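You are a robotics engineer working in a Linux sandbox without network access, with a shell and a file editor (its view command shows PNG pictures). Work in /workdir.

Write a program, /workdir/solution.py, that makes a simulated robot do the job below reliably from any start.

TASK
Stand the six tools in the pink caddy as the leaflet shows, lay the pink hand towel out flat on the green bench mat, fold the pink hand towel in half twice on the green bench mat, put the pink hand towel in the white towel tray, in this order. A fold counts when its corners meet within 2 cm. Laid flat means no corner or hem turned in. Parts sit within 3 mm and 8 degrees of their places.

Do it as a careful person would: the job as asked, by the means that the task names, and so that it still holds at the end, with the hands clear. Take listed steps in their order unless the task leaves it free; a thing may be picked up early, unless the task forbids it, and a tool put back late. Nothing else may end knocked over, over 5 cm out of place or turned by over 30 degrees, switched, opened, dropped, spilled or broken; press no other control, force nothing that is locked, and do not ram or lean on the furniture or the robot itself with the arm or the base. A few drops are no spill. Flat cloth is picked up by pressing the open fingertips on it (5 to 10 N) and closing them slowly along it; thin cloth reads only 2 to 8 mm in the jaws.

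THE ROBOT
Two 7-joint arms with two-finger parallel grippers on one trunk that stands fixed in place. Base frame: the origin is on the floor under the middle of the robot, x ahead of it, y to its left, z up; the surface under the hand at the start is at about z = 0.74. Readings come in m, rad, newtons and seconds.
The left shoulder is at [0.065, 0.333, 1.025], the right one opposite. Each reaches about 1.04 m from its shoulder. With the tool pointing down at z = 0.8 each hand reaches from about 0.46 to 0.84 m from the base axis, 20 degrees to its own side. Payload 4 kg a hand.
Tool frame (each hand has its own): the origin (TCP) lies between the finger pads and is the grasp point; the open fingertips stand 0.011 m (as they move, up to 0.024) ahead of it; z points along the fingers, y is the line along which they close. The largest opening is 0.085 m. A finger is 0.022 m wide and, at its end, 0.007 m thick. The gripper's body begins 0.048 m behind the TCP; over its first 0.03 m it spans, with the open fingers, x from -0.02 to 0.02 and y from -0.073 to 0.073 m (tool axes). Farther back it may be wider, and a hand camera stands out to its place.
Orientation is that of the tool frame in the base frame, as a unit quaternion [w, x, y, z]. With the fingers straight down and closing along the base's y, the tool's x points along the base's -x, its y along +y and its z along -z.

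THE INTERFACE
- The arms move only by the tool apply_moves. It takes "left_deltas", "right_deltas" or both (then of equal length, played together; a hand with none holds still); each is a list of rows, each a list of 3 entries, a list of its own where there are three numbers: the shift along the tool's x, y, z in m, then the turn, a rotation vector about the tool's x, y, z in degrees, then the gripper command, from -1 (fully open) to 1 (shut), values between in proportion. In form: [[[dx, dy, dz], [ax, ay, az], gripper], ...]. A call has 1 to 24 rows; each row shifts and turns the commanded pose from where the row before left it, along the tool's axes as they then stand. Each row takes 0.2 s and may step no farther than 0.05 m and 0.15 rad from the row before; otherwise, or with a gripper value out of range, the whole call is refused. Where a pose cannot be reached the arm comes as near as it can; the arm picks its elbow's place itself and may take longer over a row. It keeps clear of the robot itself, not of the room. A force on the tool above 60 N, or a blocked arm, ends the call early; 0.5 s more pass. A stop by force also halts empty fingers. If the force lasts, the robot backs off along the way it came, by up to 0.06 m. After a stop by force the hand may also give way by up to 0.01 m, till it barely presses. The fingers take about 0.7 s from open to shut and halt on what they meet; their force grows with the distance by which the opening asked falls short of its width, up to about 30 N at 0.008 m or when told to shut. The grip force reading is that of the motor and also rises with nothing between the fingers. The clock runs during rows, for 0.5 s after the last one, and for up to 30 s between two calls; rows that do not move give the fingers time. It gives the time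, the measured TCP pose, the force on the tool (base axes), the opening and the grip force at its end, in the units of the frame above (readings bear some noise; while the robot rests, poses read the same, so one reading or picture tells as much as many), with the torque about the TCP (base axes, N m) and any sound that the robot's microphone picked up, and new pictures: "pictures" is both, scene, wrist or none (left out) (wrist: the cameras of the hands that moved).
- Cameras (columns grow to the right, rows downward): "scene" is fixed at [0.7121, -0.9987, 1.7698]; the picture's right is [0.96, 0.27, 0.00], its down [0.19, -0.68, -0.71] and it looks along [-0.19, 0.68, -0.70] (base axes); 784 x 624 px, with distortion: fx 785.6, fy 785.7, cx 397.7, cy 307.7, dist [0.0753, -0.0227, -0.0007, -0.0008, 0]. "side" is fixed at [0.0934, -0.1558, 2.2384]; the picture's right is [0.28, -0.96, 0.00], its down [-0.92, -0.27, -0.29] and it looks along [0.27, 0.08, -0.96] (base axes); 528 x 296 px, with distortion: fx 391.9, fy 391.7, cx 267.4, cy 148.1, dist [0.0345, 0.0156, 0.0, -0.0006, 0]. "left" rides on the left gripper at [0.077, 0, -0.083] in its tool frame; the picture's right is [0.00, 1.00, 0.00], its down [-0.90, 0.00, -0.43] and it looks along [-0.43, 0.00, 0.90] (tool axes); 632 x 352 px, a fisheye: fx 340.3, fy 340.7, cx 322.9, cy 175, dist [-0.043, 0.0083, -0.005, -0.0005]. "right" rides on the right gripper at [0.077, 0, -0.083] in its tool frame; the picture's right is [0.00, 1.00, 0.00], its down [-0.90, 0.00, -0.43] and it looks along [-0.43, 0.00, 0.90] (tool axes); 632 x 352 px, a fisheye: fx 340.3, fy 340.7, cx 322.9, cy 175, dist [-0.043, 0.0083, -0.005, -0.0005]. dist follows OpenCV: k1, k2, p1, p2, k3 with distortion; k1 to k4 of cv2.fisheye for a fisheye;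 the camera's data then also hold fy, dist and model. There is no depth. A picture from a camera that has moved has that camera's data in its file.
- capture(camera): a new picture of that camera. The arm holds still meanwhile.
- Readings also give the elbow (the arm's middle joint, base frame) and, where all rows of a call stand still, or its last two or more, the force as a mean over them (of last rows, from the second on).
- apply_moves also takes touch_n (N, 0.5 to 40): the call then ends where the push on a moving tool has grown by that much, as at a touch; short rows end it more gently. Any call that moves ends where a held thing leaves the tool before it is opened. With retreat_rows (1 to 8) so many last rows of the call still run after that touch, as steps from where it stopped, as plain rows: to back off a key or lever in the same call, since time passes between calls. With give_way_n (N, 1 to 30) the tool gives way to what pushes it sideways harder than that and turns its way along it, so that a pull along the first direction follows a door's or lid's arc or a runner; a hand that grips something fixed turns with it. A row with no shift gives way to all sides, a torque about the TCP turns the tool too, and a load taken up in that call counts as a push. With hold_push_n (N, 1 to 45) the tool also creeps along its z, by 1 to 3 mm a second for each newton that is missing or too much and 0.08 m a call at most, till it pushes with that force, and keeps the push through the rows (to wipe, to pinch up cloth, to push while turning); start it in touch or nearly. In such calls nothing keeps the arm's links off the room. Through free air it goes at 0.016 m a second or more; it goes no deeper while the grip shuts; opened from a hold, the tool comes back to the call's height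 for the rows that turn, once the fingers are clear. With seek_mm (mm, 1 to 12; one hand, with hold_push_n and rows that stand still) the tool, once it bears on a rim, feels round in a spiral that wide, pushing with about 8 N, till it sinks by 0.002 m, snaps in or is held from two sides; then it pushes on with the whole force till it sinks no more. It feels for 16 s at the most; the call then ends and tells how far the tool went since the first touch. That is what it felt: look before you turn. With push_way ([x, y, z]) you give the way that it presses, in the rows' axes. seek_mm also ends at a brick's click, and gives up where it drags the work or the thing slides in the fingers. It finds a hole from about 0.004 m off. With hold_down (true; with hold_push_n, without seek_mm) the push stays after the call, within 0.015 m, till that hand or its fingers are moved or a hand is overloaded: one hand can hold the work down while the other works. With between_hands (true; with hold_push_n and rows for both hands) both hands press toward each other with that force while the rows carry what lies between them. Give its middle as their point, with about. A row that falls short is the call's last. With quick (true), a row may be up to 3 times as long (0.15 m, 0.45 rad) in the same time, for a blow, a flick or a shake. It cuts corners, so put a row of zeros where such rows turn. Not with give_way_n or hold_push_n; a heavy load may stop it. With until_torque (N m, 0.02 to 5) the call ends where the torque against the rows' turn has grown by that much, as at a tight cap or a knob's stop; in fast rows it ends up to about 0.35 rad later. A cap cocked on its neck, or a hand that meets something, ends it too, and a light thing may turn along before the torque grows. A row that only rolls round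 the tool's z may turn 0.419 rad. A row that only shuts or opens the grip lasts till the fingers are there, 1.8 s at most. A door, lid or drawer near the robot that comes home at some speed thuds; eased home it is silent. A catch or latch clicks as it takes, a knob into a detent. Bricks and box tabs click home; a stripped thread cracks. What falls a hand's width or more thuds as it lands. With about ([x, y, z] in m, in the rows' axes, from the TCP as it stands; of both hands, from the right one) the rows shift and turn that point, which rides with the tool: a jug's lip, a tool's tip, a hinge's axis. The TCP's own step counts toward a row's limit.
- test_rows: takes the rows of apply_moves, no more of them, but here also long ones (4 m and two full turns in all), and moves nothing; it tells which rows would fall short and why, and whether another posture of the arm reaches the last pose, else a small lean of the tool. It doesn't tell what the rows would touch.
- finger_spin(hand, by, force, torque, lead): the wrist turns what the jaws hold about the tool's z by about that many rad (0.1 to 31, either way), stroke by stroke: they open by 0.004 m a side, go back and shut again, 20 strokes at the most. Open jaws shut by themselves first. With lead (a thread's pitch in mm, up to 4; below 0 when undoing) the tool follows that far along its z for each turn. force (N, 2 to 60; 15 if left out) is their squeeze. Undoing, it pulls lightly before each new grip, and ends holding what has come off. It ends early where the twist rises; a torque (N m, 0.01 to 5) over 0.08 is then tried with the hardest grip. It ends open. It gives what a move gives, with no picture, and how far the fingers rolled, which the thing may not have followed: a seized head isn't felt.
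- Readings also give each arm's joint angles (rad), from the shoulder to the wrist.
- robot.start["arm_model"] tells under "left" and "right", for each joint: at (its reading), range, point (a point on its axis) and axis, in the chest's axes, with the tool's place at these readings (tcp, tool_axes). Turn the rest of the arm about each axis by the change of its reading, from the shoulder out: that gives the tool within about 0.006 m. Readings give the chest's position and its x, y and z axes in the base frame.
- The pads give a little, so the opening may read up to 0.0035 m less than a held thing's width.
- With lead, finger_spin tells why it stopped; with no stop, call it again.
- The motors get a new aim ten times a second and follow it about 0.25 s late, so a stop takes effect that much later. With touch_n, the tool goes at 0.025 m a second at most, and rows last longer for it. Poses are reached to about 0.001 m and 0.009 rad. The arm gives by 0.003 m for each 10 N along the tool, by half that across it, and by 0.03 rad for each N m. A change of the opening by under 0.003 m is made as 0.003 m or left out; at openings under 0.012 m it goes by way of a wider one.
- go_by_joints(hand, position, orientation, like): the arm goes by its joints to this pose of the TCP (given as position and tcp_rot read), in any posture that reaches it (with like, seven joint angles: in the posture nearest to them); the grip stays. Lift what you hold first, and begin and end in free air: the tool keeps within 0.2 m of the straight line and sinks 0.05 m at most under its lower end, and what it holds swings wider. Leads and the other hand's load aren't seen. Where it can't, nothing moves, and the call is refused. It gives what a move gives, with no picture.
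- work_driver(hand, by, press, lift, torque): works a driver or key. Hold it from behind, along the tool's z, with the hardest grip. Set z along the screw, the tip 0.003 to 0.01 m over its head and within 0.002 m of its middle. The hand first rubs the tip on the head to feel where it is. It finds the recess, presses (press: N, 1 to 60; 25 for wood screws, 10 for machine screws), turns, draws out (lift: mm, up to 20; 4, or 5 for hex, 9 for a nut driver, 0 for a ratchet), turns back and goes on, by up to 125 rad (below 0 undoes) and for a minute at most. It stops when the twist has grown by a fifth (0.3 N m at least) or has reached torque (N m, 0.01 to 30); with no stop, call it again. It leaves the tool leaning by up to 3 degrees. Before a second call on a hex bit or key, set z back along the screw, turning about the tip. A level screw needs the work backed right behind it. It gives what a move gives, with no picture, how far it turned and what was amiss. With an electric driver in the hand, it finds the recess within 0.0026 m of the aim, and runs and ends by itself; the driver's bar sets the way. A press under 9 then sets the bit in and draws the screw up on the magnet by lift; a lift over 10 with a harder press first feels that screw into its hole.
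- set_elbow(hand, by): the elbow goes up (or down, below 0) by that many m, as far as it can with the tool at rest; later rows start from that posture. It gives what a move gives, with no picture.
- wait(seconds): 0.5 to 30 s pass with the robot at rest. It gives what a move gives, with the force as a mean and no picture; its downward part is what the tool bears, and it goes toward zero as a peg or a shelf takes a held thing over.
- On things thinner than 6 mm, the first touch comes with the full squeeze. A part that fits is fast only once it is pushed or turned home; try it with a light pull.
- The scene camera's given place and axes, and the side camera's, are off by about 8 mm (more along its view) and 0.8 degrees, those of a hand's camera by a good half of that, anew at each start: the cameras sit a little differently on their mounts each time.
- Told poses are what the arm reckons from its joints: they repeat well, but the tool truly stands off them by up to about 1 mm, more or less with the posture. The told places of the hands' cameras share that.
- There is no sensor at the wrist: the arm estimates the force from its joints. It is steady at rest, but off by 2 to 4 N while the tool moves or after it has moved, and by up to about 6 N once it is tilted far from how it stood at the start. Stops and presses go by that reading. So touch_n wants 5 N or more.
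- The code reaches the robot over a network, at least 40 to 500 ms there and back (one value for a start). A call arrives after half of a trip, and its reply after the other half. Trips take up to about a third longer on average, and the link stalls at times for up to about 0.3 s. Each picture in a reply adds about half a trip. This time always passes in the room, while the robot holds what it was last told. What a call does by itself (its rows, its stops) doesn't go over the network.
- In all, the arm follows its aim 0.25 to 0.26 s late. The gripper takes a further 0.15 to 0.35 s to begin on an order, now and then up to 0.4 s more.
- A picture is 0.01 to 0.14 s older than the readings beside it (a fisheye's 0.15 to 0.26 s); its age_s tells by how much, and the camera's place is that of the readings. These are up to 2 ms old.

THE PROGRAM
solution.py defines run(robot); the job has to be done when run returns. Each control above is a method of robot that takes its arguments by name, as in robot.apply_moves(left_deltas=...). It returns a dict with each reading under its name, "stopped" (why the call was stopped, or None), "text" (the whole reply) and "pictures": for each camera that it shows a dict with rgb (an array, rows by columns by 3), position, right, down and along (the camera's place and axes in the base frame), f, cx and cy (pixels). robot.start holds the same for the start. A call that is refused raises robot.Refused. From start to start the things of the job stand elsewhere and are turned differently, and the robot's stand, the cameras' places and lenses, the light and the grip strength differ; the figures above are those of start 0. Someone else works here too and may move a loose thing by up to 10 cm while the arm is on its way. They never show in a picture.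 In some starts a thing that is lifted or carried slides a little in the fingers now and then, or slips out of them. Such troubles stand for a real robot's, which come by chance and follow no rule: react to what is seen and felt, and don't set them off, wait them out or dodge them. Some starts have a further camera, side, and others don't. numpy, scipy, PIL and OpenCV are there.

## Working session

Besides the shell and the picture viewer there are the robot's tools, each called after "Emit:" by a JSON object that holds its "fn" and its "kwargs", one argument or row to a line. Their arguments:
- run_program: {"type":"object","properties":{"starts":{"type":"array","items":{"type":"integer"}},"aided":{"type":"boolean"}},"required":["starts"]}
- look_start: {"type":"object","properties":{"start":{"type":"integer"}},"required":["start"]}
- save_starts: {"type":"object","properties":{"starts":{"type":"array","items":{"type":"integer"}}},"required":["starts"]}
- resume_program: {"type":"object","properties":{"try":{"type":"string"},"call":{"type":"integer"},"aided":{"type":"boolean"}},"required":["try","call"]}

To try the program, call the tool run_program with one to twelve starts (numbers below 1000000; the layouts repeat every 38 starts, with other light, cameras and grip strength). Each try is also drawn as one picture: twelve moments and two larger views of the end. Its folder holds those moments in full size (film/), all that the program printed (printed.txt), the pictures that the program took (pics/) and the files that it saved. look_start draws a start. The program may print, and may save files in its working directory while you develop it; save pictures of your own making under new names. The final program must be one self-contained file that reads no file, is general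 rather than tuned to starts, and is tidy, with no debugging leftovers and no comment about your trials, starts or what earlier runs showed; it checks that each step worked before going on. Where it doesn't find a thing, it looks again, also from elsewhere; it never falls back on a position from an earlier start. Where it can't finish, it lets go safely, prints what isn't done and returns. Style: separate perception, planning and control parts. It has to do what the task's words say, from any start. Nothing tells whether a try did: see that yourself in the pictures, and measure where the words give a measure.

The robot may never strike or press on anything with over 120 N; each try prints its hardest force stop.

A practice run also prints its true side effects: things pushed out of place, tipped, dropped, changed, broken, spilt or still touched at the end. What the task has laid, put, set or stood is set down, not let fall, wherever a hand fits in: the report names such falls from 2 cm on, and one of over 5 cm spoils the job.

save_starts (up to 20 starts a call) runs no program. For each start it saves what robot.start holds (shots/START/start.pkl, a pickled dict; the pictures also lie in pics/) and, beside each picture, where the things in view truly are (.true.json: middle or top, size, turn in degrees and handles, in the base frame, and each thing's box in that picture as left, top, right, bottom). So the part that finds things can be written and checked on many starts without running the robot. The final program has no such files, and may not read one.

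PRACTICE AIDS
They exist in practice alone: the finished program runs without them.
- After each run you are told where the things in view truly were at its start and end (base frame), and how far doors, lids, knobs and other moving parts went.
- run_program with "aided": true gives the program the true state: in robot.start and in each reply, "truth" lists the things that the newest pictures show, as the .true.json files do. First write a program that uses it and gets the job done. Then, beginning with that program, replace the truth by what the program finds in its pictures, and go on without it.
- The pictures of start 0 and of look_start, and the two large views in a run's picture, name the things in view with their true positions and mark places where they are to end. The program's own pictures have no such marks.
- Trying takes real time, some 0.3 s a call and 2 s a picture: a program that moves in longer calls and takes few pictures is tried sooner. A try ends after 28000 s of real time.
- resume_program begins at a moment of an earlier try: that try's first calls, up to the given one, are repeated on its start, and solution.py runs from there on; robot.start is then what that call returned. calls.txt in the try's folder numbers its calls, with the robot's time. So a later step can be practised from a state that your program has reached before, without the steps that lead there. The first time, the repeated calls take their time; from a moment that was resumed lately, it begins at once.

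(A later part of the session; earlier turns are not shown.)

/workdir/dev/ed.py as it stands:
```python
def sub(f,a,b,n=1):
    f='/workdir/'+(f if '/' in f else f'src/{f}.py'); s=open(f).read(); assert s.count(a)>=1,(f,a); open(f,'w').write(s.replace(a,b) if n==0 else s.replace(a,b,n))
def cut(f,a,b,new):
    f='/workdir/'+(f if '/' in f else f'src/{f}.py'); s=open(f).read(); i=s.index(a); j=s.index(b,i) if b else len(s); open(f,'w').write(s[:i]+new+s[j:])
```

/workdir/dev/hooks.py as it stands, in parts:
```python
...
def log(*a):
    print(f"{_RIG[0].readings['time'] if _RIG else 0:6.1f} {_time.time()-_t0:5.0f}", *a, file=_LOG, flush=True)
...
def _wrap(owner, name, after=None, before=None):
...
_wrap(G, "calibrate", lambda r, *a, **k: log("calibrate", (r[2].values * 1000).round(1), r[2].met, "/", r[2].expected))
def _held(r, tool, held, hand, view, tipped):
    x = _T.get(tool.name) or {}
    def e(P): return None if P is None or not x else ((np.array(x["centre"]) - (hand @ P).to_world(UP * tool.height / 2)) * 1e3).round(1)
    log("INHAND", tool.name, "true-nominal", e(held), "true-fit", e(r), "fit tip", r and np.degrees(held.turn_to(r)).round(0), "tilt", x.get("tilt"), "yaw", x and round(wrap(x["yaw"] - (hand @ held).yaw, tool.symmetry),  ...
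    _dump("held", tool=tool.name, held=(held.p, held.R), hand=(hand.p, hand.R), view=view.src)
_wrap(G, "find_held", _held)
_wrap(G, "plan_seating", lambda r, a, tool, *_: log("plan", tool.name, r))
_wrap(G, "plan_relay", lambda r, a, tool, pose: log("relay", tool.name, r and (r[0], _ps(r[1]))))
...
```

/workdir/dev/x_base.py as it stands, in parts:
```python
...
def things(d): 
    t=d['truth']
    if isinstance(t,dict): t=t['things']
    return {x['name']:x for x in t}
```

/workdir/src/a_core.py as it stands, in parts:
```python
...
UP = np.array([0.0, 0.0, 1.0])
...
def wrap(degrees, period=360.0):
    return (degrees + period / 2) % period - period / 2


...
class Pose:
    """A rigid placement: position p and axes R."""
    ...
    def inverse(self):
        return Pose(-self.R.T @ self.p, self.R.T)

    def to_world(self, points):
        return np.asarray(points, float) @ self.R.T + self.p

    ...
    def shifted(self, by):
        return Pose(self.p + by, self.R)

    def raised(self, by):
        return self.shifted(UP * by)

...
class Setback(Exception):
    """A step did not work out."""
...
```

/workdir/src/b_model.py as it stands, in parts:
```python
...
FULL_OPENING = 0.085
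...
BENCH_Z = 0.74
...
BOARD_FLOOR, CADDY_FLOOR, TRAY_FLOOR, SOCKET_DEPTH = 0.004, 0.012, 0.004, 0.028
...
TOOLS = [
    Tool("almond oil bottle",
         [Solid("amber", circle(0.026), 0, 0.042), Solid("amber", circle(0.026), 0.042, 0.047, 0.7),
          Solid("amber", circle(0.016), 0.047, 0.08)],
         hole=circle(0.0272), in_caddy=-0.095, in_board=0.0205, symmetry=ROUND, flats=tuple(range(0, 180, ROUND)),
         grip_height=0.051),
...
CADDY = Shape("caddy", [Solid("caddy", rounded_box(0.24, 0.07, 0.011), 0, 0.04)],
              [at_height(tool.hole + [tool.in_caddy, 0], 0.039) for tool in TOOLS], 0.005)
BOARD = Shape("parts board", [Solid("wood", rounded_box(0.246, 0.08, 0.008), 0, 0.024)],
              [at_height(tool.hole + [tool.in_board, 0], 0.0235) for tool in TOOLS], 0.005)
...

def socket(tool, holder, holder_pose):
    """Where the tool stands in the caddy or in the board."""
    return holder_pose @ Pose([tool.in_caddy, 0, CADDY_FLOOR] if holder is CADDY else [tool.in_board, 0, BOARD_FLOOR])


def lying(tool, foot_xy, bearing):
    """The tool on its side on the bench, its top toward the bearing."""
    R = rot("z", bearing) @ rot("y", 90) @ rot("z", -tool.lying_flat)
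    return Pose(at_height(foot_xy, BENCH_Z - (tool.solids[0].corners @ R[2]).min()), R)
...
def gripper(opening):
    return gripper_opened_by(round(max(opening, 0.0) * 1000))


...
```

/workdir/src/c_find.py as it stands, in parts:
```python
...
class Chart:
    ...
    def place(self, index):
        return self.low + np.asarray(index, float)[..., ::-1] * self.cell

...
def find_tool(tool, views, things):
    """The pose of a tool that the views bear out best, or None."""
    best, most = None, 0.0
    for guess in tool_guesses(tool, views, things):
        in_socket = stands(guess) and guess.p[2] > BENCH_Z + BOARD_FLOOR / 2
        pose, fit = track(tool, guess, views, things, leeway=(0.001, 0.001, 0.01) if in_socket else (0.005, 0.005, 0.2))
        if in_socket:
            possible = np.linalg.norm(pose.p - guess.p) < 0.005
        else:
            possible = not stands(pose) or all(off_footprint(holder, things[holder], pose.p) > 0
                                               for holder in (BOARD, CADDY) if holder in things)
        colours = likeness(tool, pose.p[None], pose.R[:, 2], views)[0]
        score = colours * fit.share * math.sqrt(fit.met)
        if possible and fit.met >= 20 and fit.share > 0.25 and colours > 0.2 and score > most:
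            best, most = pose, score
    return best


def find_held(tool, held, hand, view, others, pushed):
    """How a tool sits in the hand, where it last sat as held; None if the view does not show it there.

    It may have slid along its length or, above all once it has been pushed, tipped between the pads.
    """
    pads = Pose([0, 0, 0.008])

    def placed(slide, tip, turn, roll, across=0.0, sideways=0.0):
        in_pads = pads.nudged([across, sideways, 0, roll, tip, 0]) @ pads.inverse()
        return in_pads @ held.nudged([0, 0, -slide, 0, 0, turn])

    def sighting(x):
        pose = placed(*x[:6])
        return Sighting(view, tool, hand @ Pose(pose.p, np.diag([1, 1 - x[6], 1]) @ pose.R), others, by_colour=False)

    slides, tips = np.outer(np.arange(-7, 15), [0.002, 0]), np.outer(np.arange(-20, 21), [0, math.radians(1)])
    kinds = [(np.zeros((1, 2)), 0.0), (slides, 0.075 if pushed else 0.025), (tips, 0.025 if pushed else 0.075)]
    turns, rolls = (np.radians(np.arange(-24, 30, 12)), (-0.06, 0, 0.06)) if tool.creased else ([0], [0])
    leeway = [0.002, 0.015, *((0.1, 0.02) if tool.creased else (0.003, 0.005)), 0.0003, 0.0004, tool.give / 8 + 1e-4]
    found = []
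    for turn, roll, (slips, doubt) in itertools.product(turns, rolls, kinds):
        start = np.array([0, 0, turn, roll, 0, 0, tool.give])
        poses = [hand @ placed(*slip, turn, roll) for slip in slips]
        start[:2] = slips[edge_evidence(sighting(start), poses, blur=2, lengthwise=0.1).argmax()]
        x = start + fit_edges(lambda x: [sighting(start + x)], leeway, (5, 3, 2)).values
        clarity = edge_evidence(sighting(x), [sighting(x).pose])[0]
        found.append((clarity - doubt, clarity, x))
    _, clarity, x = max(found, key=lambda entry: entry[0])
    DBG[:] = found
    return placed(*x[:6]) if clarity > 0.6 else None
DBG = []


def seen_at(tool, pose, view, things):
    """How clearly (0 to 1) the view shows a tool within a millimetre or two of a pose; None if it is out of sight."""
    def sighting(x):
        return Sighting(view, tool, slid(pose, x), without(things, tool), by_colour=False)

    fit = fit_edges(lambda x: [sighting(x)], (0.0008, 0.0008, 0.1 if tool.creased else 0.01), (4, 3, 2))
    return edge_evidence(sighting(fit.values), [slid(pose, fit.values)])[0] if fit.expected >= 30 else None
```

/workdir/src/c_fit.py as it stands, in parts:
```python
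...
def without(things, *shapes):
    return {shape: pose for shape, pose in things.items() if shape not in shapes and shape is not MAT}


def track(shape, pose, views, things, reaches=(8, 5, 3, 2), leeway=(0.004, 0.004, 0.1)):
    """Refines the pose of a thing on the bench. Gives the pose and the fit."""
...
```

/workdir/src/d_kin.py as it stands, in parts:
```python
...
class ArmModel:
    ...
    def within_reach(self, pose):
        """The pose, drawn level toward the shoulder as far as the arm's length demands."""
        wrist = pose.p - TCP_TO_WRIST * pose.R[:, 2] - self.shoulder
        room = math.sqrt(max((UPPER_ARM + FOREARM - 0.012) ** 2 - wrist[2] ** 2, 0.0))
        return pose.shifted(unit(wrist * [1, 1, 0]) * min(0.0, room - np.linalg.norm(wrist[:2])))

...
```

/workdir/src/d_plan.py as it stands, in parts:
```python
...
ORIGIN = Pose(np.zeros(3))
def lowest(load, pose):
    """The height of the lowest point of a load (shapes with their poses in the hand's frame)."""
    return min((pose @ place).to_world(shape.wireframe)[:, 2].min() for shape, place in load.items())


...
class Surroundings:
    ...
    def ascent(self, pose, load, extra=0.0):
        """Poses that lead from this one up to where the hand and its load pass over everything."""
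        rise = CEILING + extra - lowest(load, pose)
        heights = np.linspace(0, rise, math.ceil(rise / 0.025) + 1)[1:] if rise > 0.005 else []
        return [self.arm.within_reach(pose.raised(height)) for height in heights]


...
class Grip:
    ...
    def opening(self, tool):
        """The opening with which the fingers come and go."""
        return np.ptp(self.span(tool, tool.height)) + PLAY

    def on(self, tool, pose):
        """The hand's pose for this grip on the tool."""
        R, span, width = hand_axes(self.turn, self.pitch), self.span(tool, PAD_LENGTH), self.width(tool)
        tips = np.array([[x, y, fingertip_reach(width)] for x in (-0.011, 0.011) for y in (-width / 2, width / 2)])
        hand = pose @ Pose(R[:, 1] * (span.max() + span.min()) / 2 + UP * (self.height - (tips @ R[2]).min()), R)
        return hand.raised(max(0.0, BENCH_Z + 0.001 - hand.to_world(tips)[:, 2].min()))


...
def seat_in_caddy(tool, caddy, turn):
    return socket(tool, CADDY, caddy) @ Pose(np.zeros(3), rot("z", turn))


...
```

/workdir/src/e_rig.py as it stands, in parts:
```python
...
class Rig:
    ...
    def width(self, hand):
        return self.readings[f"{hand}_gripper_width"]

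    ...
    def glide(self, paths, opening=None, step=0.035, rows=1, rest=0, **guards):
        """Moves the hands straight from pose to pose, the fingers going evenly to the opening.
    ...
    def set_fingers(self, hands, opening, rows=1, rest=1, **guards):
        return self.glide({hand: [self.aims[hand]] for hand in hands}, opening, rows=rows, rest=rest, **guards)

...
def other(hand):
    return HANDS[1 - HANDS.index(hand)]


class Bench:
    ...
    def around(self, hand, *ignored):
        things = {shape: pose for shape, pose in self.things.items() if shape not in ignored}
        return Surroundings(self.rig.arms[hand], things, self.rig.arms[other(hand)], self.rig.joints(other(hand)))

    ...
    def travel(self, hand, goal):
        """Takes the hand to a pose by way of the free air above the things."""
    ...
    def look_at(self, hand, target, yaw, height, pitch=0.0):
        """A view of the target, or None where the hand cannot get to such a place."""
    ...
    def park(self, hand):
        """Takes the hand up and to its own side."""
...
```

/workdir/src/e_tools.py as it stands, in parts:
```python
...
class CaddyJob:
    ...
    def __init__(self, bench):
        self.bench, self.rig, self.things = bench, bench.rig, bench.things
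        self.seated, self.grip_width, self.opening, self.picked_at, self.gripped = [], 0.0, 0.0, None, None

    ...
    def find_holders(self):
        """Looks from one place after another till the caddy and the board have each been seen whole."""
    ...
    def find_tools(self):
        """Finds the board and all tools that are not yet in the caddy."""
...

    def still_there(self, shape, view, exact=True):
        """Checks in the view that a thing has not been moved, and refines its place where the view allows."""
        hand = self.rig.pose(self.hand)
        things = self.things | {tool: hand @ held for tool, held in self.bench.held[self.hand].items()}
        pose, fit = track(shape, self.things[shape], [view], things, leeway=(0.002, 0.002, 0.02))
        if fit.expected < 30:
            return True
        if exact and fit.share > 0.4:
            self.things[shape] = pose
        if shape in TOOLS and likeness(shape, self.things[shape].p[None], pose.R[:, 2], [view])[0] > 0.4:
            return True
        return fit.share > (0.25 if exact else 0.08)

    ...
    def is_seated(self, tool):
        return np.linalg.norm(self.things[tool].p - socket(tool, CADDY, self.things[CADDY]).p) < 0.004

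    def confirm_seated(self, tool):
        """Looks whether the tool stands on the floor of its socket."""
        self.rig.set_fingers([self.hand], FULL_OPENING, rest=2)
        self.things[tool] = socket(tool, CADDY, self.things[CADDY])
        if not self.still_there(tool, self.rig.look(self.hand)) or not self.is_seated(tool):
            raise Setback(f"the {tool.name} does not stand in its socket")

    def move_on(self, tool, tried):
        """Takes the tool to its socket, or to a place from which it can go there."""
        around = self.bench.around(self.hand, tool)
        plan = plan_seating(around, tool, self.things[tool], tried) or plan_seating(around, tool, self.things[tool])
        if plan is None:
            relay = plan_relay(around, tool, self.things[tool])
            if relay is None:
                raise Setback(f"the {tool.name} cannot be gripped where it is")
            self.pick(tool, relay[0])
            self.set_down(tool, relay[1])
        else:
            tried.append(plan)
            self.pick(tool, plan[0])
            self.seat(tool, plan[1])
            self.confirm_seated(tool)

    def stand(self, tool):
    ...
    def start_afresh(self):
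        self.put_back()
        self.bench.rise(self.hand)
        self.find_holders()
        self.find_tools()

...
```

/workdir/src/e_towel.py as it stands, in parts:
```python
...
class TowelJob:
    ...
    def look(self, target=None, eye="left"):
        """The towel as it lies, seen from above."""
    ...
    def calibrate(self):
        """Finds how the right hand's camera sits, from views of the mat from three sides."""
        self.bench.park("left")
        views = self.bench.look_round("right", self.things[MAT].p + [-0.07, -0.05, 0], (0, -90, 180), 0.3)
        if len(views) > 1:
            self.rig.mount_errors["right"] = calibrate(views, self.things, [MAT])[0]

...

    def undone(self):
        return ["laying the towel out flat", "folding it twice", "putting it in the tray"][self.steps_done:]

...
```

```bash
cd /workdir; cat > /tmp/e2.py <<'EOF'
exec(open('/workdir/dev/ed.py').read())
sub('c_find','''    slides, tips = np.outer(np.arange(-7, 15), [0.002, 0]), np.outer(np.arange(-20, 21), [0, math.radians(1)])
    kinds = [(np.zeros((1, 2)), 0.0), (slides, 0.075 if pushed else 0.025), (tips, 0.025 if pushed else 0.075)]''',
'''    slides = np.outer(np.arange(-7 if pushed else 1, 15), [0.002, 0])
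    tips = np.outer(np.radians(np.arange(-20, 21)), [0, 1])
    kinds = [(np.zeros((1, 2)), 0.0), (slides, 0.075 if pushed else 0.035), (tips, 0.035 if pushed else 0.075)]''')
sub('c_find','''    DBG[:] = found
''','')
sub('c_find','''DBG = []
''','')
sub('b_model','''def socket(tool, holder, holder_pose):
    """Where the tool stands in the caddy or in the board."""
    return holder_pose @ Pose([tool.in_caddy, 0, CADDY_FLOOR] if holder is CADDY else [tool.in_board, 0, BOARD_FLOOR])
''','''def socket(tool, holder, holder_pose):
    """Where the tool stands in the caddy or in the board."""
    return holder_pose @ Pose([tool.in_caddy, 0, CADDY_FLOOR] if holder is CADDY else [tool.in_board, 0, BOARD_FLOOR])


def stands_in(tool, pose, holder, things):
    return holder in things and np.linalg.norm(pose.p - socket(tool, holder, things[holder]).p) < 0.005
''')
sub('c_find','''            best, most = pose, score
    return best''','''            best, most = guess if in_socket else pose, score
    return best''')
sub('e_tools','''        self.seated, self.grip_width, self.opening, self.picked_at, self.gripped = [], 0.0, 0.0, None, None''',
'''        self.seated, self.grip_width, self.opening, self.picked_at = [], 0.0, 0.0, None''')
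cut('e_tools','    def still_there(','    def move_on(','''    def scene(self):
        """The things on the bench and the one in the hand."""
        hand = self.rig.pose(self.hand)
        return self.things | {tool: hand @ held for tool, held in self.bench.held[self.hand].items()}

    def is_in(self, holder, tool):
        return tool in self.things and stands_in(tool, self.things[tool], holder, self.things)

    def holder_is_there(self, holder, view, refine=True):
        """Checks that the caddy or the board has not been moved; refines its place and that of the tools in it."""
        pose, fit = track(holder, self.things[holder], [view], self.scene(), leeway=(0.002, 0.002, 0.02))
        if refine and fit.expected >= 60 and fit.share > 0.4:
            self.things.update({tool: socket(tool, holder, pose) for tool in TOOLS if self.is_in(holder, tool)})
            self.things[holder] = pose
        return fit.expected < 30 or fit.share > (0.25 if refine else 0.08)

    def tool_is_there(self, tool, view, refine=True):
        """Checks that a tool has not been moved, and refines its place."""
        holder = next((holder for holder in (BOARD, CADDY) if self.is_in(holder, tool)), None)
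        if refine and holder and not self.holder_is_there(holder, view):
            return False
        pose, fit = track(tool, self.things[tool], [view], self.scene(), leeway=(0.002, 0.002, 0.02))
        plain = fit.expected >= 30 and fit.share > 0.4
        if plain and refine and not holder:
            self.things[tool] = pose
        clarity = seen_at(tool, self.things[tool], view, self.scene())
        return clarity is None or clarity > 0.55 or (plain and np.linalg.norm(pose.p - self.things[tool].p) < 0.004)

    # Handling one tool

    def pick(self, tool, grip):
        bench, rig, hand = self.bench, self.rig, self.hand
        goal, width, self.opening = grip.on(tool, self.things[tool]), grip.width(tool), grip.opening(tool)
        view = bench.look_at(hand, self.things[tool].to_world(UP * tool.height / 2), wrap(goal.yaw + 180), 0.27)
        loose = [shape for shape in TOOLS if shape not in self.seated]
        if view and not (self.holder_is_there(BOARD, view, refine=False)
                         and all(self.tool_is_there(shape, view, refine=shape is tool) for shape in loose)):
            raise Setback("something has been moved")
        goal = grip.on(tool, self.things[tool])
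        top = self.things[tool].to_world(tool.wireframe)[:, 2].max()
        above = top + 0.012 - lowest({gripper(self.opening): ORIGIN}, goal)
        rig.set_fingers([hand], self.opening, rest=0)
        bench.travel(hand, rig.arms[hand].within_reach(goal.raised(above)))
        if not self.tool_is_there(tool, rig.look(hand)):
            raise Setback(f"the {tool.name} has been moved")
        goal = grip.on(tool, self.things[tool])
        rig.glide({hand: [rig.arms[hand].within_reach(goal.raised(above)), goal]}, step=0.005, touch_n=9)
        if rig.pose(hand).p[2] - goal.p[2] > 0.003:
            raise Setback(f"the fingers met something above the {tool.name}")
        rig.set_fingers([hand], max(0.0, width - 0.01), rows=5, rest=2)
        if not max(0.0005, width * (1 - tool.give) - 0.0037) < rig.width(hand) < width + 0.0015:
            rig.set_fingers([hand], self.opening)
            bench.rise(hand)
            raise Setback(f"the {tool.name} is not rightly between the pads")
        self.picked_at, self.grip_width = self.things.pop(tool), rig.width(hand)
        centring = goal.R[:, 1] * (goal.R[:, 1] @ (rig.pose(hand).p - goal.p))
        bench.held[hand][tool] = Pose(rig.pose(hand).p, goal.R).inverse() @ self.picked_at.shifted(centring)
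        rig.glide({hand: [rig.pose(hand).raised(0.03)]}, step=0.012)

    def look_at_load(self, tool, pushed):
        """Looks how the tool sits in the hand. Gives the view, and whether it showed the tool."""
        rig, hand, load = self.rig, self.hand, self.bench.held[self.hand]
        if rig.width(hand) < self.grip_width - 0.002:
            raise Setback(f"the {tool.name} has slipped out")
        view = rig.look(hand)
        held = find_held(tool, load[tool], rig.pose(hand), view, without(self.things), pushed)
        load[tool] = held or load[tool]
        return view, held is not None

    def release(self, tool):
        bench, rig, hand = self.bench, self.rig, self.hand
        self.things[tool] = rig.pose(hand) @ bench.held[hand].pop(tool)
        rig.set_fingers([hand], self.opening, rows=3)
        bench.rise(hand)

    def hand_pose(self, tool, pose):
        """Where the hand has to be for the held tool to have this pose."""
        return pose @ self.bench.held[self.hand][tool].inverse()

    def feel_in(self, tool, seat, holder):
        """Lowers the tool to its seat in a socket, feeling round where it meets the rim. True once it is down."""
        rig, hand, depth = self.rig, self.hand, BENCH_Z + holder.height - seat.p[2]

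        def height():
            return self.scene()[tool].p[2] - seat.p[2]

        rig.glide({hand: [self.hand_pose(tool, seat.raised(z)) for z in (depth + 0.005, -0.002)]}, step=0.004, touch_n=8)
        if height() < 0.008:
            return True
        down = (rig.pose(hand).R.T @ -UP).tolist()
        rig.set_fingers([hand], None, rows=4, rest=0, hold_push_n=10, seek_mm=4, push_way=down)
        if 0.003 < height() < depth - 0.003:
            rig.glide({hand: [rig.pose(hand).raised(-height() - 0.002)]}, step=0.004, touch_n=12)
        if height() > 0.012:
            return False
        shown = self.look_at_load(tool, pushed=True)[1]
        return shown and height() < 0.012 and self.scene()[tool].R[2, 2] > math.cos(math.radians(6))

    def lift_out(self, tool, holder):
        """Raises the held tool clear of the caddy or the board."""
        rise = BENCH_Z + holder.height + 0.012 - self.scene()[tool].p[2]
        self.rig.glide({self.hand: [self.rig.pose(self.hand).raised(max(rise, 0.005))]}, step=0.01)

    def seat(self, tool, turn):
        """Stands the held tool in its socket in the caddy."""
        bench, hand = self.bench, self.hand

        def seat():
            return seat_in_caddy(tool, self.things[CADDY], turn)

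        for attempt in range(4):
            over = self.hand_pose(tool, seat().raised(SOCKET_DEPTH))
            bench.travel(hand, bench.around(hand).ascent(over, bench.load(hand))[-1])
            if not self.holder_is_there(CADDY, self.look_at_load(tool, attempt > 0)[0]):
                self.find_holders()
                continue
            bench.travel(hand, self.hand_pose(tool, seat().raised(SOCKET_DEPTH + 0.012)))
            if self.holder_is_there(CADDY, self.look_at_load(tool, attempt > 0)[0]):
                if self.feel_in(tool, seat(), CADDY):
                    return self.release(tool)
                self.lift_out(tool, CADDY)
        raise Setback(f"the {tool.name} does not go into its socket")

    def set_down(self, tool, rest):
        """Sets the held tool down on the bench, or back into the board."""
        bench, rig, hand = self.bench, self.rig, self.hand
        bench.travel(hand, self.hand_pose(tool, rest.raised(0.035)))
        if stands_in(tool, rest, BOARD, self.things):
            self.feel_in(tool, rest, BOARD)
        else:
            rig.glide({hand: [self.hand_pose(tool, rest.raised(-0.003))]}, step=0.003, touch_n=6)
        self.release(tool)

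    def confirm_seated(self, tool):
        """Looks whether the tool stands in its socket."""
        self.rig.set_fingers([self.hand], FULL_OPENING, rest=2)
        self.things[tool] = socket(tool, CADDY, self.things[CADDY])
        if not self.tool_is_there(tool, self.rig.look(self.hand)):
            raise Setback(f"the {tool.name} does not stand in its socket")

''')
sub('e_tools','self.is_seated(tool)','self.is_in(CADDY, tool)',0)
cut('e_tools','    def undone(',None,'''    def check_caddy(self):
        """Looks at the filled caddy from the side, and strikes off the tools that do not stand in it."""
        caddy = self.things[CADDY]
        yaws = sorted((caddy.yaw + 90, caddy.yaw - 90), key=lambda yaw: abs(wrap(yaw - 150)))
        views = (self.bench.look_at(self.hand, caddy.p, yaw, 0.27, 15) for yaw in yaws + [180, 90])
        view = next((view for view in views if view), None)
        if view is None or not self.holder_is_there(CADDY, view):
            self.seated = []
        self.seated = [tool for tool in self.seated if self.tool_is_there(tool, view, refine=False)]

    def undone(self):
        return [f"standing the {tool.name} in the caddy" for tool in TOOLS if tool not in self.seated]

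    def run(self):
        self.bench.park(other(self.hand))
        self.find_holders()
        self.calibrate()
        self.find_tools()
        for tool in TOOLS:
            self.stand(tool)
        self.check_caddy()
        if self.undone():
            self.start_afresh()
        for tool in TOOLS:
            if tool not in self.seated:
                self.stand(tool)
''')
sub('dev/hooks.py','def _held(r, tool, held, hand, view, tipped):','def _held(r, tool, held, hand, view, others, tipped):')
sub('dev/hooks.py','_wrap(G, "find_held", _held)','''_wrap(G, "find_held", _held)
_wrap(G, "seen_at", lambda r, sh, *a: r is not None and r < 0.7 and log("seen_at", sh.name, "%.2f" % r))''')
EOF
python3 /tmp/e2.py; cat src/e_towel.py
```

```text
# ---------------------------------------------------------------- the towel


class TowelJob:
    """Spreads the towel, folds it twice and puts it in the tray."""

    def __init__(self, bench):
        self.bench, self.rig, self.things = bench, bench.rig, bench.things
        self.view, self.place, self.ways, self.second_way = None, None, [], None
        self.steps_done, self.beginnings = 0, 0

    def arounds(self):
        return {hand: Surroundings(self.rig.arms[hand], self.things) for hand in HANDS}

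    @property
    def top(self):
        """The height at which the towel's outline lies."""
        return BENCH_Z + (1, 2, 4)[len(self.ways)] * CLOTH

    def look(self, target=None, eye="left"):
        """The towel as it lies, seen from above."""
        if target is None:
            target = self.things[MAT].p[:2] if self.place is None else self.place[0]
        self.bench.park(other(eye))
        views = []
        for yaw, height in ((180, 0.5), (180, 0.55), (90, 0.5), (270, 0.5)):
            view = self.bench.look_at(eye, target, yaw, height, 8)
            if view is None:
                continue
            views.append(view)
            outline = towel_outline([view], self.things[MAT], self.top)
            if outline is not None:
                if seen_whole(outline, view):
                    self.view = view
                    return Sheet(outline)
                target = (outline.min(axis=0) + outline.max(axis=0)) / 2
        outline = towel_outline(views, self.things[MAT], self.top) if views else None
        if outline is None:
            raise Setback("the towel was not found")
        self.view = views[-1]
        return Sheet(outline)

    def find_tray(self):
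        """Finds the tray in the last view, or else by further looks."""
        mat = self.things[MAT]
        targets = [(mat.p + [0, -0.25, 0], yaw) for yaw in (180, 90, 270)]
        self.things[TRAY] = find_tray(self.view, mat) or self.bench.search(
            "left", lambda view: find_tray(view, mat), targets, "tray")

    def holding(self, hands):
        return [hand for hand in hands if self.rig.width(hand) > 0.0015]

    def pinch(self, poses):
        """Presses the open fingertips on the cloth and closes them along it. False if they were halted."""
        rig = self.rig
        rig.glide({hand: [pose.raised(0.014)] for hand, pose in poses.items()}, step=0.02)
        rig.glide({hand: [pose.raised(-0.002)] for hand, pose in poses.items()}, step=0.004, touch_n=10)
        rig.set_fingers(poses, None, rows=5, rest=0, hold_push_n=8)
        if not rig.set_fingers(poses, 0.0, rows=5, rest=0, hold_push_n=8):
            return False
        for _ in range(2):
            if self.shift(dict.fromkeys(poses, 0.008 * UP), step=0.004, rest=2):
                break
        return True

    def approach(self, poses, opening, height=HOVER):
        """Brings the open hands over these poses; two of them come the last part together, each from its side."""
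        bench, arms = self.bench, self.rig.arms
        self.rig.set_fingers(poses, opening, rest=0)
        bench.park(other(min(poses)))
        for hand in sorted(poses):
            bench.travel(hand, (aside if len(poses) == 2 else above)(arms[hand], poses[hand]))
        self.rig.glide({hand: [above(arms[hand], pose), pose.raised(height)] for hand, pose in poses.items()})

    def take_hold(self, holds):
        """Pinches the towel with each of the hands; one that gets nothing tries again. True if all hold it."""
        rig, opening, empty = self.rig, opening_of(holds), list(holds)
        for attempt in range(2):
            if attempt:
                rig.set_fingers(empty, opening)
            if not self.pinch({hand: holds[hand].pose for hand in empty}):
                break
            empty = [hand for hand in holds if hand not in self.holding(holds)]
            if not empty:
                return True
        rig.glide({hand: [hold.pose.raised(0.008)] for hand, hold in holds.items()}, step=0.01)
        rig.set_fingers(holds, opening, rows=3)
        self.lift_off(holds)
        return False

    def shift(self, shifts, opening=None, **manner):
        return self.rig.glide({hand: [self.rig.aims[hand].shifted(by)] for hand, by in shifts.items()}, opening, **manner)

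    def follow(self, paths, **manner):
        """Takes the hands along the paths; where cloth slides from the fingers, they go on from there."""
        rig, first = self.rig, min(paths)
        for _ in range(4):
            if rig.glide(paths, **manner) or not rig.has_slipped():
                return
            now = rig.pose(first)
            passed = np.argmin([np.linalg.norm(np.r_[pose.p - now.p, 0.1 * now.turn_to(pose)]) for pose in paths[first]])
            paths = {hand: path[passed:] for hand, path in paths.items()}

    def lift_off(self, hands):
        """Takes the hands up from the cloth; two of them then part."""
        rig = self.rig
        rig.glide({hand: [rig.arms[hand].within_reach(rig.aims[hand].raised(HOVER))] for hand in hands}, step=0.02)
        if len(hands) == 2:
            rig.glide({hand: [place(rig.arms[hand], rig.aims[hand]) for place in (above, aside)] for hand in hands})

    def let_go(self, holds, lay):
        """Wipes the pinched pleat out as the fingers open, or else tips it forward."""
        moves = {hand: lay.leaving(hold.end, hold.pinch.opening) for hand, hold in holds.items()}
        first, second, openings = ({hand: move[k] for hand, move in moves.items()} for k in range(3))
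        if lay.wipes:
            self.shift(dict.fromkeys(holds, -0.012 * UP), step=0.004, touch_n=7)
            self.shift(first, max(openings.values()), rows=8, rest=1, hold_push_n=6)
            self.shift(second, step=0.006, hold_push_n=6)
        else:
            self.rig.set_fingers(holds, max(openings.values()), rows=2, rest=2)
            self.shift(first, step=0.008)
            self.shift(second, step=0.008)
        self.lift_off(holds)

    def carry(self, holds, lay):
        """Pinches the towel, lifts it, draws it taut and lays it. Gives the thickness that each hand held."""
        rig = self.rig
        self.approach(poses_of(holds), opening_of(holds))
        if not self.take_hold(holds):
            return {}
        widths = {hand: rig.width(hand) for hand in holds}
        points = [hold.pose.to_world(UP * fingertip_reach(0.0)) for hold in holds.values()]
        span = min(np.linalg.norm(points[0] - points[-1]), lay.span)
        self.follow({hand: hold.lifting(lay, span) for hand, hold in holds.items()}, step=0.025, rest=1)
        if lay.span > span + 0.002 and len(self.holding(holds)) == 2:
            if rig.glide({hand: hold.laying(lay, lay.span)[:1] for hand, hold in holds.items()}, step=0.004, touch_n=5):
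                span = lay.span
            else:
                tips = [rig.pose(hand).to_world(UP * fingertip_reach(0.0)) for hand in HANDS]
                span = np.linalg.norm(tips[0] - tips[1]) - 0.006
        self.follow({hand: hold.laying(lay, span) for hand, hold in holds.items()}, step=0.025)
        self.let_go(holds, lay)
        return widths

    def corner_offset(self, hand, corner, way, lay, side, height):
        """How far from its expected place the hand's camera shows a corner at the end that faces the way."""
        return corner_offset(self.rig.look(hand), corner, direction(way), side * direction(lay.way + 90),
                             lay.fold.inset, BENCH_Z + height)

    def turn_over(self, holds, lay):
        """Pinches an edge, carries it over and brushes its hem open; each hand aims by its own camera.

        False if the edge was not where it had been, or could not be gripped.
        """
        rig = self.rig
        self.approach(poses_of(holds), opening_of(holds), 0.105)
        for hand, hold in holds.items():
            side = hold.pinch.side
            corner = hold.pinch.point - lay.fold.hem * direction(lay.way) + side * lay.fold.inset * direction(lay.way + 90)
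            offset = self.corner_offset(hand, corner, lay.way + 180, lay, side, lay.fold.thickness)
            if offset is None:
                self.lift_off(holds)
                return False
            hold.pose, lay.starts[side] = hold.pose.shifted(at_height(offset, 0.0)), lay.starts[side] + offset
        if not self.take_hold(holds):
            return False
        self.follow({hand: hold.laying(lay, lay.span)[:5] for hand, hold in holds.items()}, step=0.018, rest=1)
        for hand, hold in holds.items():
            side = hold.pinch.side
            offset = self.corner_offset(hand, lay.goals[side], lay.way, lay, side, lay.fold.layers * CLOTH)
            if offset is not None:
                lay.goals[side] = lay.goals[side] + offset
        self.follow({hand: hold.laying(lay, lay.span)[5:] for hand, hold in holds.items()}, step=0.018)
        self.let_go(holds, lay)
        return True

    def calibrate(self):
        """Finds how the right hand's camera sits, from views of the mat from three sides."""
        self.bench.park("left")
        views = self.bench.look_round("right", self.things[MAT].p + [-0.07, -0.05, 0], (0, -90, 180), 0.3)
        if len(views) > 1:
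            self.rig.mount_errors["right"] = calibrate(views, self.things, [MAT])[0]

    def lies_flat(self, sheet):
        return (sheet.is_flat() and off_footprint(MAT, self.things[MAT], sheet.outline).max() < 0.012
                and not has_flap(self.view, sheet, self.top))

    def spread(self, sheet, anew=False):
        """Takes the towel by one edge after the other till it lies flat on the mat; anew, at least once.

        Where it is folded, only its top layer is taken. Where a carry has changed nothing, one hand lifts
        the corner that was the thinner in the grip.
        """
        idle, facing, self.steps_done = 0, heading(sum(map(direction, self.ways))) if self.ways else 0.0, 0
        for carries in range(14):
            if (carries or not anew) and self.lies_flat(sheet):
                self.ways, self.steps_done = [], 1
                return sheet
            wish = (self.arounds(), sheet.outline, self.place, facing, 2 ** len(self.ways))
            plan = len(self.ways) < 2 and idle < 1 and plan_spreading(*wish) or plan_drawing_out(*wish)
            if plan is None:
                raise Setback("the towel cannot be gripped where it lies")
            (holds, lay), self.ways = plan, []
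            widths = self.carry(holds, lay)
            before, sheet = sheet, self.look()
            unchanged = len(widths) == 2 and abs(sheet.share - before.share) < 0.04
            idle = idle + (0.4 if sheet.share > 0.95 else 1.0) if unchanged else 0
            facing = lay.way + (45 * holds[min(widths, key=widths.get)].pinch.side if idle >= 1 else 180)
        raise Setback("the towel does not lie flat")

    def fold_once(self, sheet):
        """Folds the flat towel. Gives it as it then lies."""
        for fold in FIRST_FOLDS[:1] + FIRST_FOLDS:
            plan = plan_folding(self.arounds(), sheet, fold)
            if plan is None:
                raise Setback("the towel cannot be folded where it lies")
            (holds, lay), self.second_way = plan
            if self.turn_over(holds, lay):
                self.ways = [lay.way]
                return self.look()
            sheet = self.spread(self.look())
        raise Setback("the towel's hem could not be gripped")

    def fold_again(self, sheet):
        """Folds the once folded towel, if its edge can be gripped. Gives it as it then lies."""
        plans = (plan_second_fold(self.arounds(), sheet, self.ways[0], self.second_way + turn) for turn in (0, 180))
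        plan = next(filter(None, plans), None)
        if plan is None:
            raise Setback("the towel cannot be folded a second time where it lies")
        if self.turn_over(*plan):
            self.ways.append(plan[1].way)
        return self.look()

    def corners_meet(self, sheet):
        if not self.ways or not sheet.is_folded(len(self.ways)):
            return False
        return len(self.ways) == 1 or corner_spread(self.view, sheet, *self.ways[::-1], self.top) < FOLD_TOLERANCE

    def slide(self, hand, path):
        """Presses the open fingertips on the folded towel and moves it along the path."""
        rig = self.rig
        self.approach({hand: path[0]}, FULL_OPENING)
        rig.glide({hand: [path[0].raised(0.022)]}, step=0.02)
        rig.glide({hand: [path[0].raised(-0.004)]}, step=0.004, touch_n=8)
        sunk = path[0].p[2] - rig.aims[hand].p[2]
        self.follow({hand: [pose.raised(-sunk) for pose in path[1:]]}, step=0.012, hold_push_n=6)
        turn = rig.pose(hand).yaw - path[0].yaw
        self.ways = [way + turn for way in self.ways]
        self.lift_off([hand])

    def stow(self, sheet, lined_up):
        """Slides the folded towel before the tray or, once it is lined up there, draws it in. Gives it as it then lies."""
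        tray = self.things[TRAY]
        plan = plan_stowing(self.arounds(), sheet, self.ways[1], tray) if lined_up else None
        if plan:
            self.carry(*plan)
            return self.look(tray.p[:2], "right" if tray.p[1] < -0.15 else "left")
        slide = plan_lining_up(self.arounds(), sheet, *self.ways, tray, self.place[0])
        if slide is None:
            raise Setback("the folded towel cannot be brought to the tray")
        self.slide(*slide)
        return self.look((slide[1][-1].p[:2] + tray.p[:2]) / 2)

    def advance(self, sheet, anew):
        """Does the step that the towel's state calls for. Gives the towel as it then lies."""
        if anew or not self.corners_meet(sheet) or has_flap(self.view, sheet, self.top):
            self.beginnings += 1
            if self.beginnings > 4:
                raise GivenUp("the towel's corners do not come together")
            return self.fold_once(self.spread(sheet, anew))
        if len(self.ways) == 1:
            return self.fold_again(sheet)
        lined_up, self.steps_done = self.steps_done == 2, 2
        return self.stow(sheet, lined_up)

    def is_stowed(self, sheet):
        if len(self.ways) < 2:
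            return False
        self.find_tray()
        return off_footprint(TRAY, self.things[TRAY], sheet.outline).max() < 0 and self.corners_meet(sheet)

    def put_back(self):
        """Lowers what is still pinched to the bench and lets go of it."""
        rig = self.rig
        hands = [hand for hand in HANDS if rig.grips(hand)]
        if hands:
            self.shift({hand: (BENCH_Z + 0.035 - rig.pose(hand).p[2]) * UP for hand in hands}, step=0.01, touch_n=8)
            rig.set_fingers(hands, PINCH_OPENING, rows=3)
            self.lift_off(hands)

    def undone(self):
        return ["laying the towel out flat", "folding it twice", "putting it in the tray"][self.steps_done:]

    def run(self):
        """Goes step by step. A step that fails is tried once more, and then the towel is spread anew."""
        for shape in [shape for shape in self.things if shape.name == "towel"]:
            del self.things[shape]
        self.calibrate()
        sheet, failures = self.look(), 0
        self.things[MAT] = find_mat([self.view]) or self.things[MAT]
        self.find_tray()
        self.place = plan_spread_place(self.things)
        for _ in range(24):
            try:
                sheet, failures = self.advance(sheet or self.look(), failures > 1), 0
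                if self.is_stowed(sheet):
                    self.steps_done = 3
                    return
            except GivenUp:
                raise
            except Setback:
                sheet, failures = None, failures + 1
                self.put_back()
        raise Setback("the towel did not get into the tray")
```

```bash
cd /workdir; cat src/c_towel.py; cat dev/st.py
```

```text
# ---------------------------------------------------------------- the towel's outline

OUTLINE_STEP = 0.002
TOWEL_COLOURS = ("towel", "washed-out towel")

# After one fold and after two: the sides of the outline, how far they may be off, and how deep a dent may be.
FOLDED_FIGURES = {1: ((TOWEL_WIDTH + 0.004, TOWEL_LENGTH / 2 - 0.003), 0.012, 0.014),
                  2: ((TOWEL_LENGTH / 2 + 0.002, TOWEL_WIDTH / 2), 0.019, 0.022)}


def towel_outline(views, mat, z=BENCH_Z + CLOTH):
    """The outline of the towel from above, counterclockwise in even steps, or None."""
    chart = bench_chart(mat, 0.001)
    mask = cv2.GaussianBlur(chart.shows(views, TOWEL_COLOURS, z), (0, 0), 1.0) > 0.5
    contours, _ = cv2.findContours(mask.astype(np.uint8), cv2.RETR_EXTERNAL, cv2.CHAIN_APPROX_NONE)
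    if not contours:
        return None
    outline = ndimage.gaussian_filter1d(chart.place(max(contours, key=cv2.contourArea)[:, 0]), 1.5, axis=0, mode="wrap")
    if abs(area_of(outline)) < 0.004:
        return None
    outline = np.r_[outline, outline[:1]][::int(np.sign(area_of(outline)))]
    along = np.r_[0, np.cumsum(np.linalg.norm(np.diff(outline, axis=0), axis=1))]
    steps = np.arange(0, along[-1], OUTLINE_STEP)
    return np.stack([np.interp(steps, along, outline[:, k]) for k in range(2)], axis=1)


def edge_offset(view, points, outward, z):
    """How far outward of the points the towel ends, or None where the view does not show it."""
    steps = np.arange(-0.035, 0.035, 0.0005)
    lines = at_height(points[:, None] + steps[:, None] * outward, z)
    towel = np.max([view.shows(colour, lines) for colour in TOWEL_COLOURS], axis=0)
    inside, outside = (ndimage.uniform_filter1d(share, 8, axis=1) for share in (towel, view.covers(lines) - towel))
    clarity = inside[:, :-8] + outside[:, 8:]
    found = steps[4:-4][clarity.argmax(axis=1)][clarity.max(axis=1) > 1.6]
    return float(np.median(found)) if len(found) >= 4 else None


def corner_offset(view, corner, endward, sideward, inset, z):
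    """How far a corner of the towel lies from where it is expected, or None.

    The end's edge is measured about the inset from the side, the side's edge near the corner.
    """
    spread = np.linspace(-1, 1, 17)[:, None]
    beyond = edge_offset(view, corner - (inset + 0.01 + 0.02 * spread) * sideward, endward, z)
    if beyond is None:
        return None
    beside = edge_offset(view, corner + (beyond - 0.035 + 0.025 * spread) * endward, sideward, z)
    return None if beside is None else beyond * endward + beside * sideward


def cross(a, b):
    return a[..., 0] * b[..., 1] - a[..., 1] * b[..., 0]


def area_of(outline):
    return cross(outline, np.roll(outline, -1, axis=0)).sum() / 2


def seen_whole(outline, view):
    """Whether the view shows the bench all round the outline."""
    outward = unit(np.roll(outline, -3, axis=0) - np.roll(outline, 3, axis=0))[:, ::-1] * [1, -1]
    return (view.covers(at_height(outline + 0.005 * outward, BENCH_Z)) < 0.5).sum() < 3


def heap_of(outline):
    """The crumpled towel as a thing to keep clear of: its shape and pose."""
    middle = outline.mean(axis=0)
    hull = cv2.convexHull((outline - middle).astype(np.float32))
    section = cv2.approxPolyDP(hull, 0.005, True)[:, 0].astype(float)
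    return Shape("towel", [Solid("towel", section, 0, 0.05)]), upright(middle, BENCH_Z, 0)


@dataclass(eq=False)
class Tip:
    """A point of the outline that stands out, and the headings in which the outline comes and goes."""
    point: np.ndarray
    coming: float
    going: float

    @property
    def angle(self):
        return 180 - wrap(self.going - self.coming)

    @property
    def outward(self):
        return self.coming + wrap(self.going - self.coming) / 2 - 90


def tips_of(outline):
    def ahead(steps):
        return np.roll(outline, -steps, axis=0)

    before, after = unit(outline - ahead(-10)), unit(ahead(10) - outline)
    turn = np.degrees(np.arctan2(cross(before, after), (before * after).sum(axis=1)))
    peaks = np.flatnonzero((turn >= ndimage.maximum_filter1d(turn, 21, mode="wrap")) & (turn > 30))
    return [Tip(outline[k], heading(ahead(-3)[k] - ahead(-16)[k]), heading(ahead(16)[k] - ahead(3)[k])) for k in peaks]


class Sheet:
    """The four-sided figure that fits an outline: its corners, counterclockwise, and how well it fits."""

    def __init__(self, outline):
        self.outline = outline
        corners = cv2.boxPoints(cv2.minAreaRect((outline * 1000).astype(np.float32))).astype(float) / 1000
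        self.corners = corners[::int(np.sign(area_of(corners)))]
        for _ in range(3):
            depths = self.depths(outline)
            nearest = np.abs(depths).argmin(axis=1)
            lines = [self.side_line(k, outline[nearest == k]) for k in range(4)]
            self.corners = np.array([p + u * cross(q - p, v) / cross(u, v)
                                     for (p, u), (q, v) in zip(lines[-1:] + lines, lines)])
        self.dent = np.abs(self.depths(outline).min(axis=1)).max()
        self.bluntness = np.linalg.norm(self.corners[:, None] - outline, axis=-1).min(axis=1)

    @property
    def edges(self):
        return np.roll(self.corners, -1, axis=0) - self.corners

    @property
    def sides(self):
        return np.linalg.norm(self.edges, axis=1)

    @property
    def middle(self):
        return self.corners.mean(axis=0)

    @property
    def share(self):
        """How much of the towel's face the outline encloses."""
        return area_of(self.outline) / (TOWEL_LENGTH * TOWEL_WIDTH)

    def moved(self, middle, turn):
        return Sheet(middle + (self.outline - self.middle) @ rot("z", turn)[:2, :2].T)

    def depths(self, points):
        """How far inside each of the sides the points lie."""
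        return cross(unit(self.edges), points[:, None] - self.corners)

    def side_line(self, k, points):
        """A point on the line that fits the points of a side, and its direction."""
        along = unit(self.edges[k])
        if len(points) < 15:
            return self.corners[k], along
        vx, vy, x, y = cv2.fitLine((points * 1000).astype(np.float32), cv2.DIST_HUBER, 1.0, 0.01, 0.01).ravel()
        fitted = np.array([vx, vy], float)
        return np.array([x, y], float) / 1000, fitted if abs(fitted @ along) > 0.9 else along

    def toward(self, bearing):
        """The number of the side that faces most nearly this way."""
        return int(cross(direction(bearing), unit(self.edges)).argmax())

    def misfit(self, length, width):
        """How far the sides are, at most, from those of such a rectangle."""
        return min(np.abs(self.sides - np.tile(pair, 2)).max() for pair in ((length, width), (width, length)))

    def is_flat(self):
        return (self.misfit(TOWEL_LENGTH, TOWEL_WIDTH) < 0.01 and self.bluntness.max() < 0.008 and self.dent < 0.008
                and self.share > 0.97)

    def is_folded(self, times):
        """Whether the figure is that of the towel after so many folds."""
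        sides, leeway, dent = FOLDED_FIGURES[times]
        return self.misfit(*sides) < leeway and max(self.dent, self.bluntness.max()) < dent


def log_brightness(view, points, z):
    return sample(np.log(view.image.sum(axis=-1) + 10).astype(np.float32), view.project(at_height(points, z)))


def has_flap(view, sheet, z):
    """Whether edges show in the middle of the towel, as those of a corner that is turned in."""
    chart = Chart(sheet.corners.min(axis=0), sheet.corners.max(axis=0), 0.001)
    edges = ndimage.gaussian_gradient_magnitude(log_brightness(view, chart.xy, z), 1.2) > 0.028
    return (sheet.depths(chart.xy[edges]).min(axis=1, initial=1.0) > 0.035).sum() > 30


def corner_spread(view, sheet, open_way, hem_way, z):
    """How far apart the corners of the twice folded towel lie, measured toward its open edge.

    The top layer ends at the innermost drop in brightness. The bottom one is hidden, but the two are one piece.
    """
    k = sheet.toward(open_way)
    at_end = (sheet.edges[k] @ direction(hem_way)) > 0
    corner, crease = sheet.corners[[(k + 1) % 4, (k + 2) % 4] if at_end else [k, k - 1]]
    outward, inward = unit(corner - crease), unit(sheet.edges[k]) * (-1 if at_end else 1)
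    steps, depth = np.arange(-0.05, -0.004, 0.001), np.linalg.norm(corner - crease)
    lines = corner + np.arange(0.008, 0.04, 0.001)[:, None, None] * inward + steps[:, None] * outward
    drop = -ndimage.gaussian_filter(log_brightness(view, lines, z), (2.5, 1.2), order=(0, 1))
    peaks = (drop > 0.011) & (drop >= ndimage.maximum_filter1d(drop, 5, axis=1))
    top = -np.median(np.where(peaks.any(axis=1), steps[peaks.argmax(axis=1)], 0.0))
    return top + max(0.0, 1.7 * (depth - top - TOWEL_WIDTH / 2))
import sys,re,glob,ast,numpy as np
V='-v' in sys.argv
def fmt(v): return '%+d,%+d'%tuple(np.round(v))
for f in sorted(sum([glob.glob(f'/workdir/runs/{p}/log.txt') for p in sys.argv[1:]],[]),key=lambda f:int(f.split('start')[-1].split('/')[0].split('_')[0])):
    out=[]; kind=''; order=None; g=''; pend=False
    for l in open(f):
        if 'CARRY' in l:
            way=float(l.split(' way ')[1].split()[0]); kind=l.split()[-1]; out.append('|%s w%d'%(kind,round(way)))
            u=np.array([np.cos(np.radians(way)),np.sin(np.radians(way))]); M=np.array([u,[-u[1],u[0]]])
        m=re.findall(r' w=([0-9.]+)',l)
        if pend and m: out.append('g'+'/'.join('%.0f'%(float(x)*1e3) for x in m)); pend=False
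        if 'hold_push' in l and m and float(m[0])<0.03: pend=True
        if 'left the' in l: out.append('SLIP')
        if 'tool passed' in l: out.append('FORCE')
        if 'SETBACK' in l: out.append('['+l.split('SETBACK')[1].strip()[:50]+']')
        if 'VERDICT' in l: out.append('<'+l.split('VERDICT')[1].strip()[:60]+'>')
        if 'TOWEL' in l:
            c=np.array(ast.literal_eval(re.search(r'\[\[.*?\]\]',l).group()),float); o=l.split(' open ')[1].split()[0]; tag=l.split('TOWEL')[1].split()[0]
            if tag=='hang':
                if kind=='F1': rear=np.argsort(c[:,:2]@u)[:2]; rear=sorted(rear,key=lambda i:-c[i,:2]@M[1]); tops=rear
                if kind=='F2' : i=int(np.argmin([c[t,:2]@u for t in tops])); order=[3-tops[1-i],tops[1-i],tops[i],3-tops[i]]
            if tag!='look' and not V: continue
            if tag!='look': o=tag[:2]
            if kind=='F1' and tag!='hang': out.append(f"{o} L{fmt(M@(c[tops[0]]-c[3-tops[0]])[:2])} R{fmt(M@(c[tops[1]]-c[3-tops[1]])[:2])}")
            elif kind in('F2','L4','S4') and order and not(kind=='F2' and tag=='hang'):
                h=max(np.linalg.norm(a[:2]-b[:2]) for a in c for b in c)
                out.append(f"{o} "+' '.join(fmt(M@(c[i]-c[order[0]])[:2]) for i in order[1:])+f" ={h:.0f} ^{float(l.split()[-1])*1000-740:.0f}")
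            elif tag=='look': out.append(o)
    print(f.split('/')[-2][9:],' '.join(out).replace('|L1 ','|'))
```

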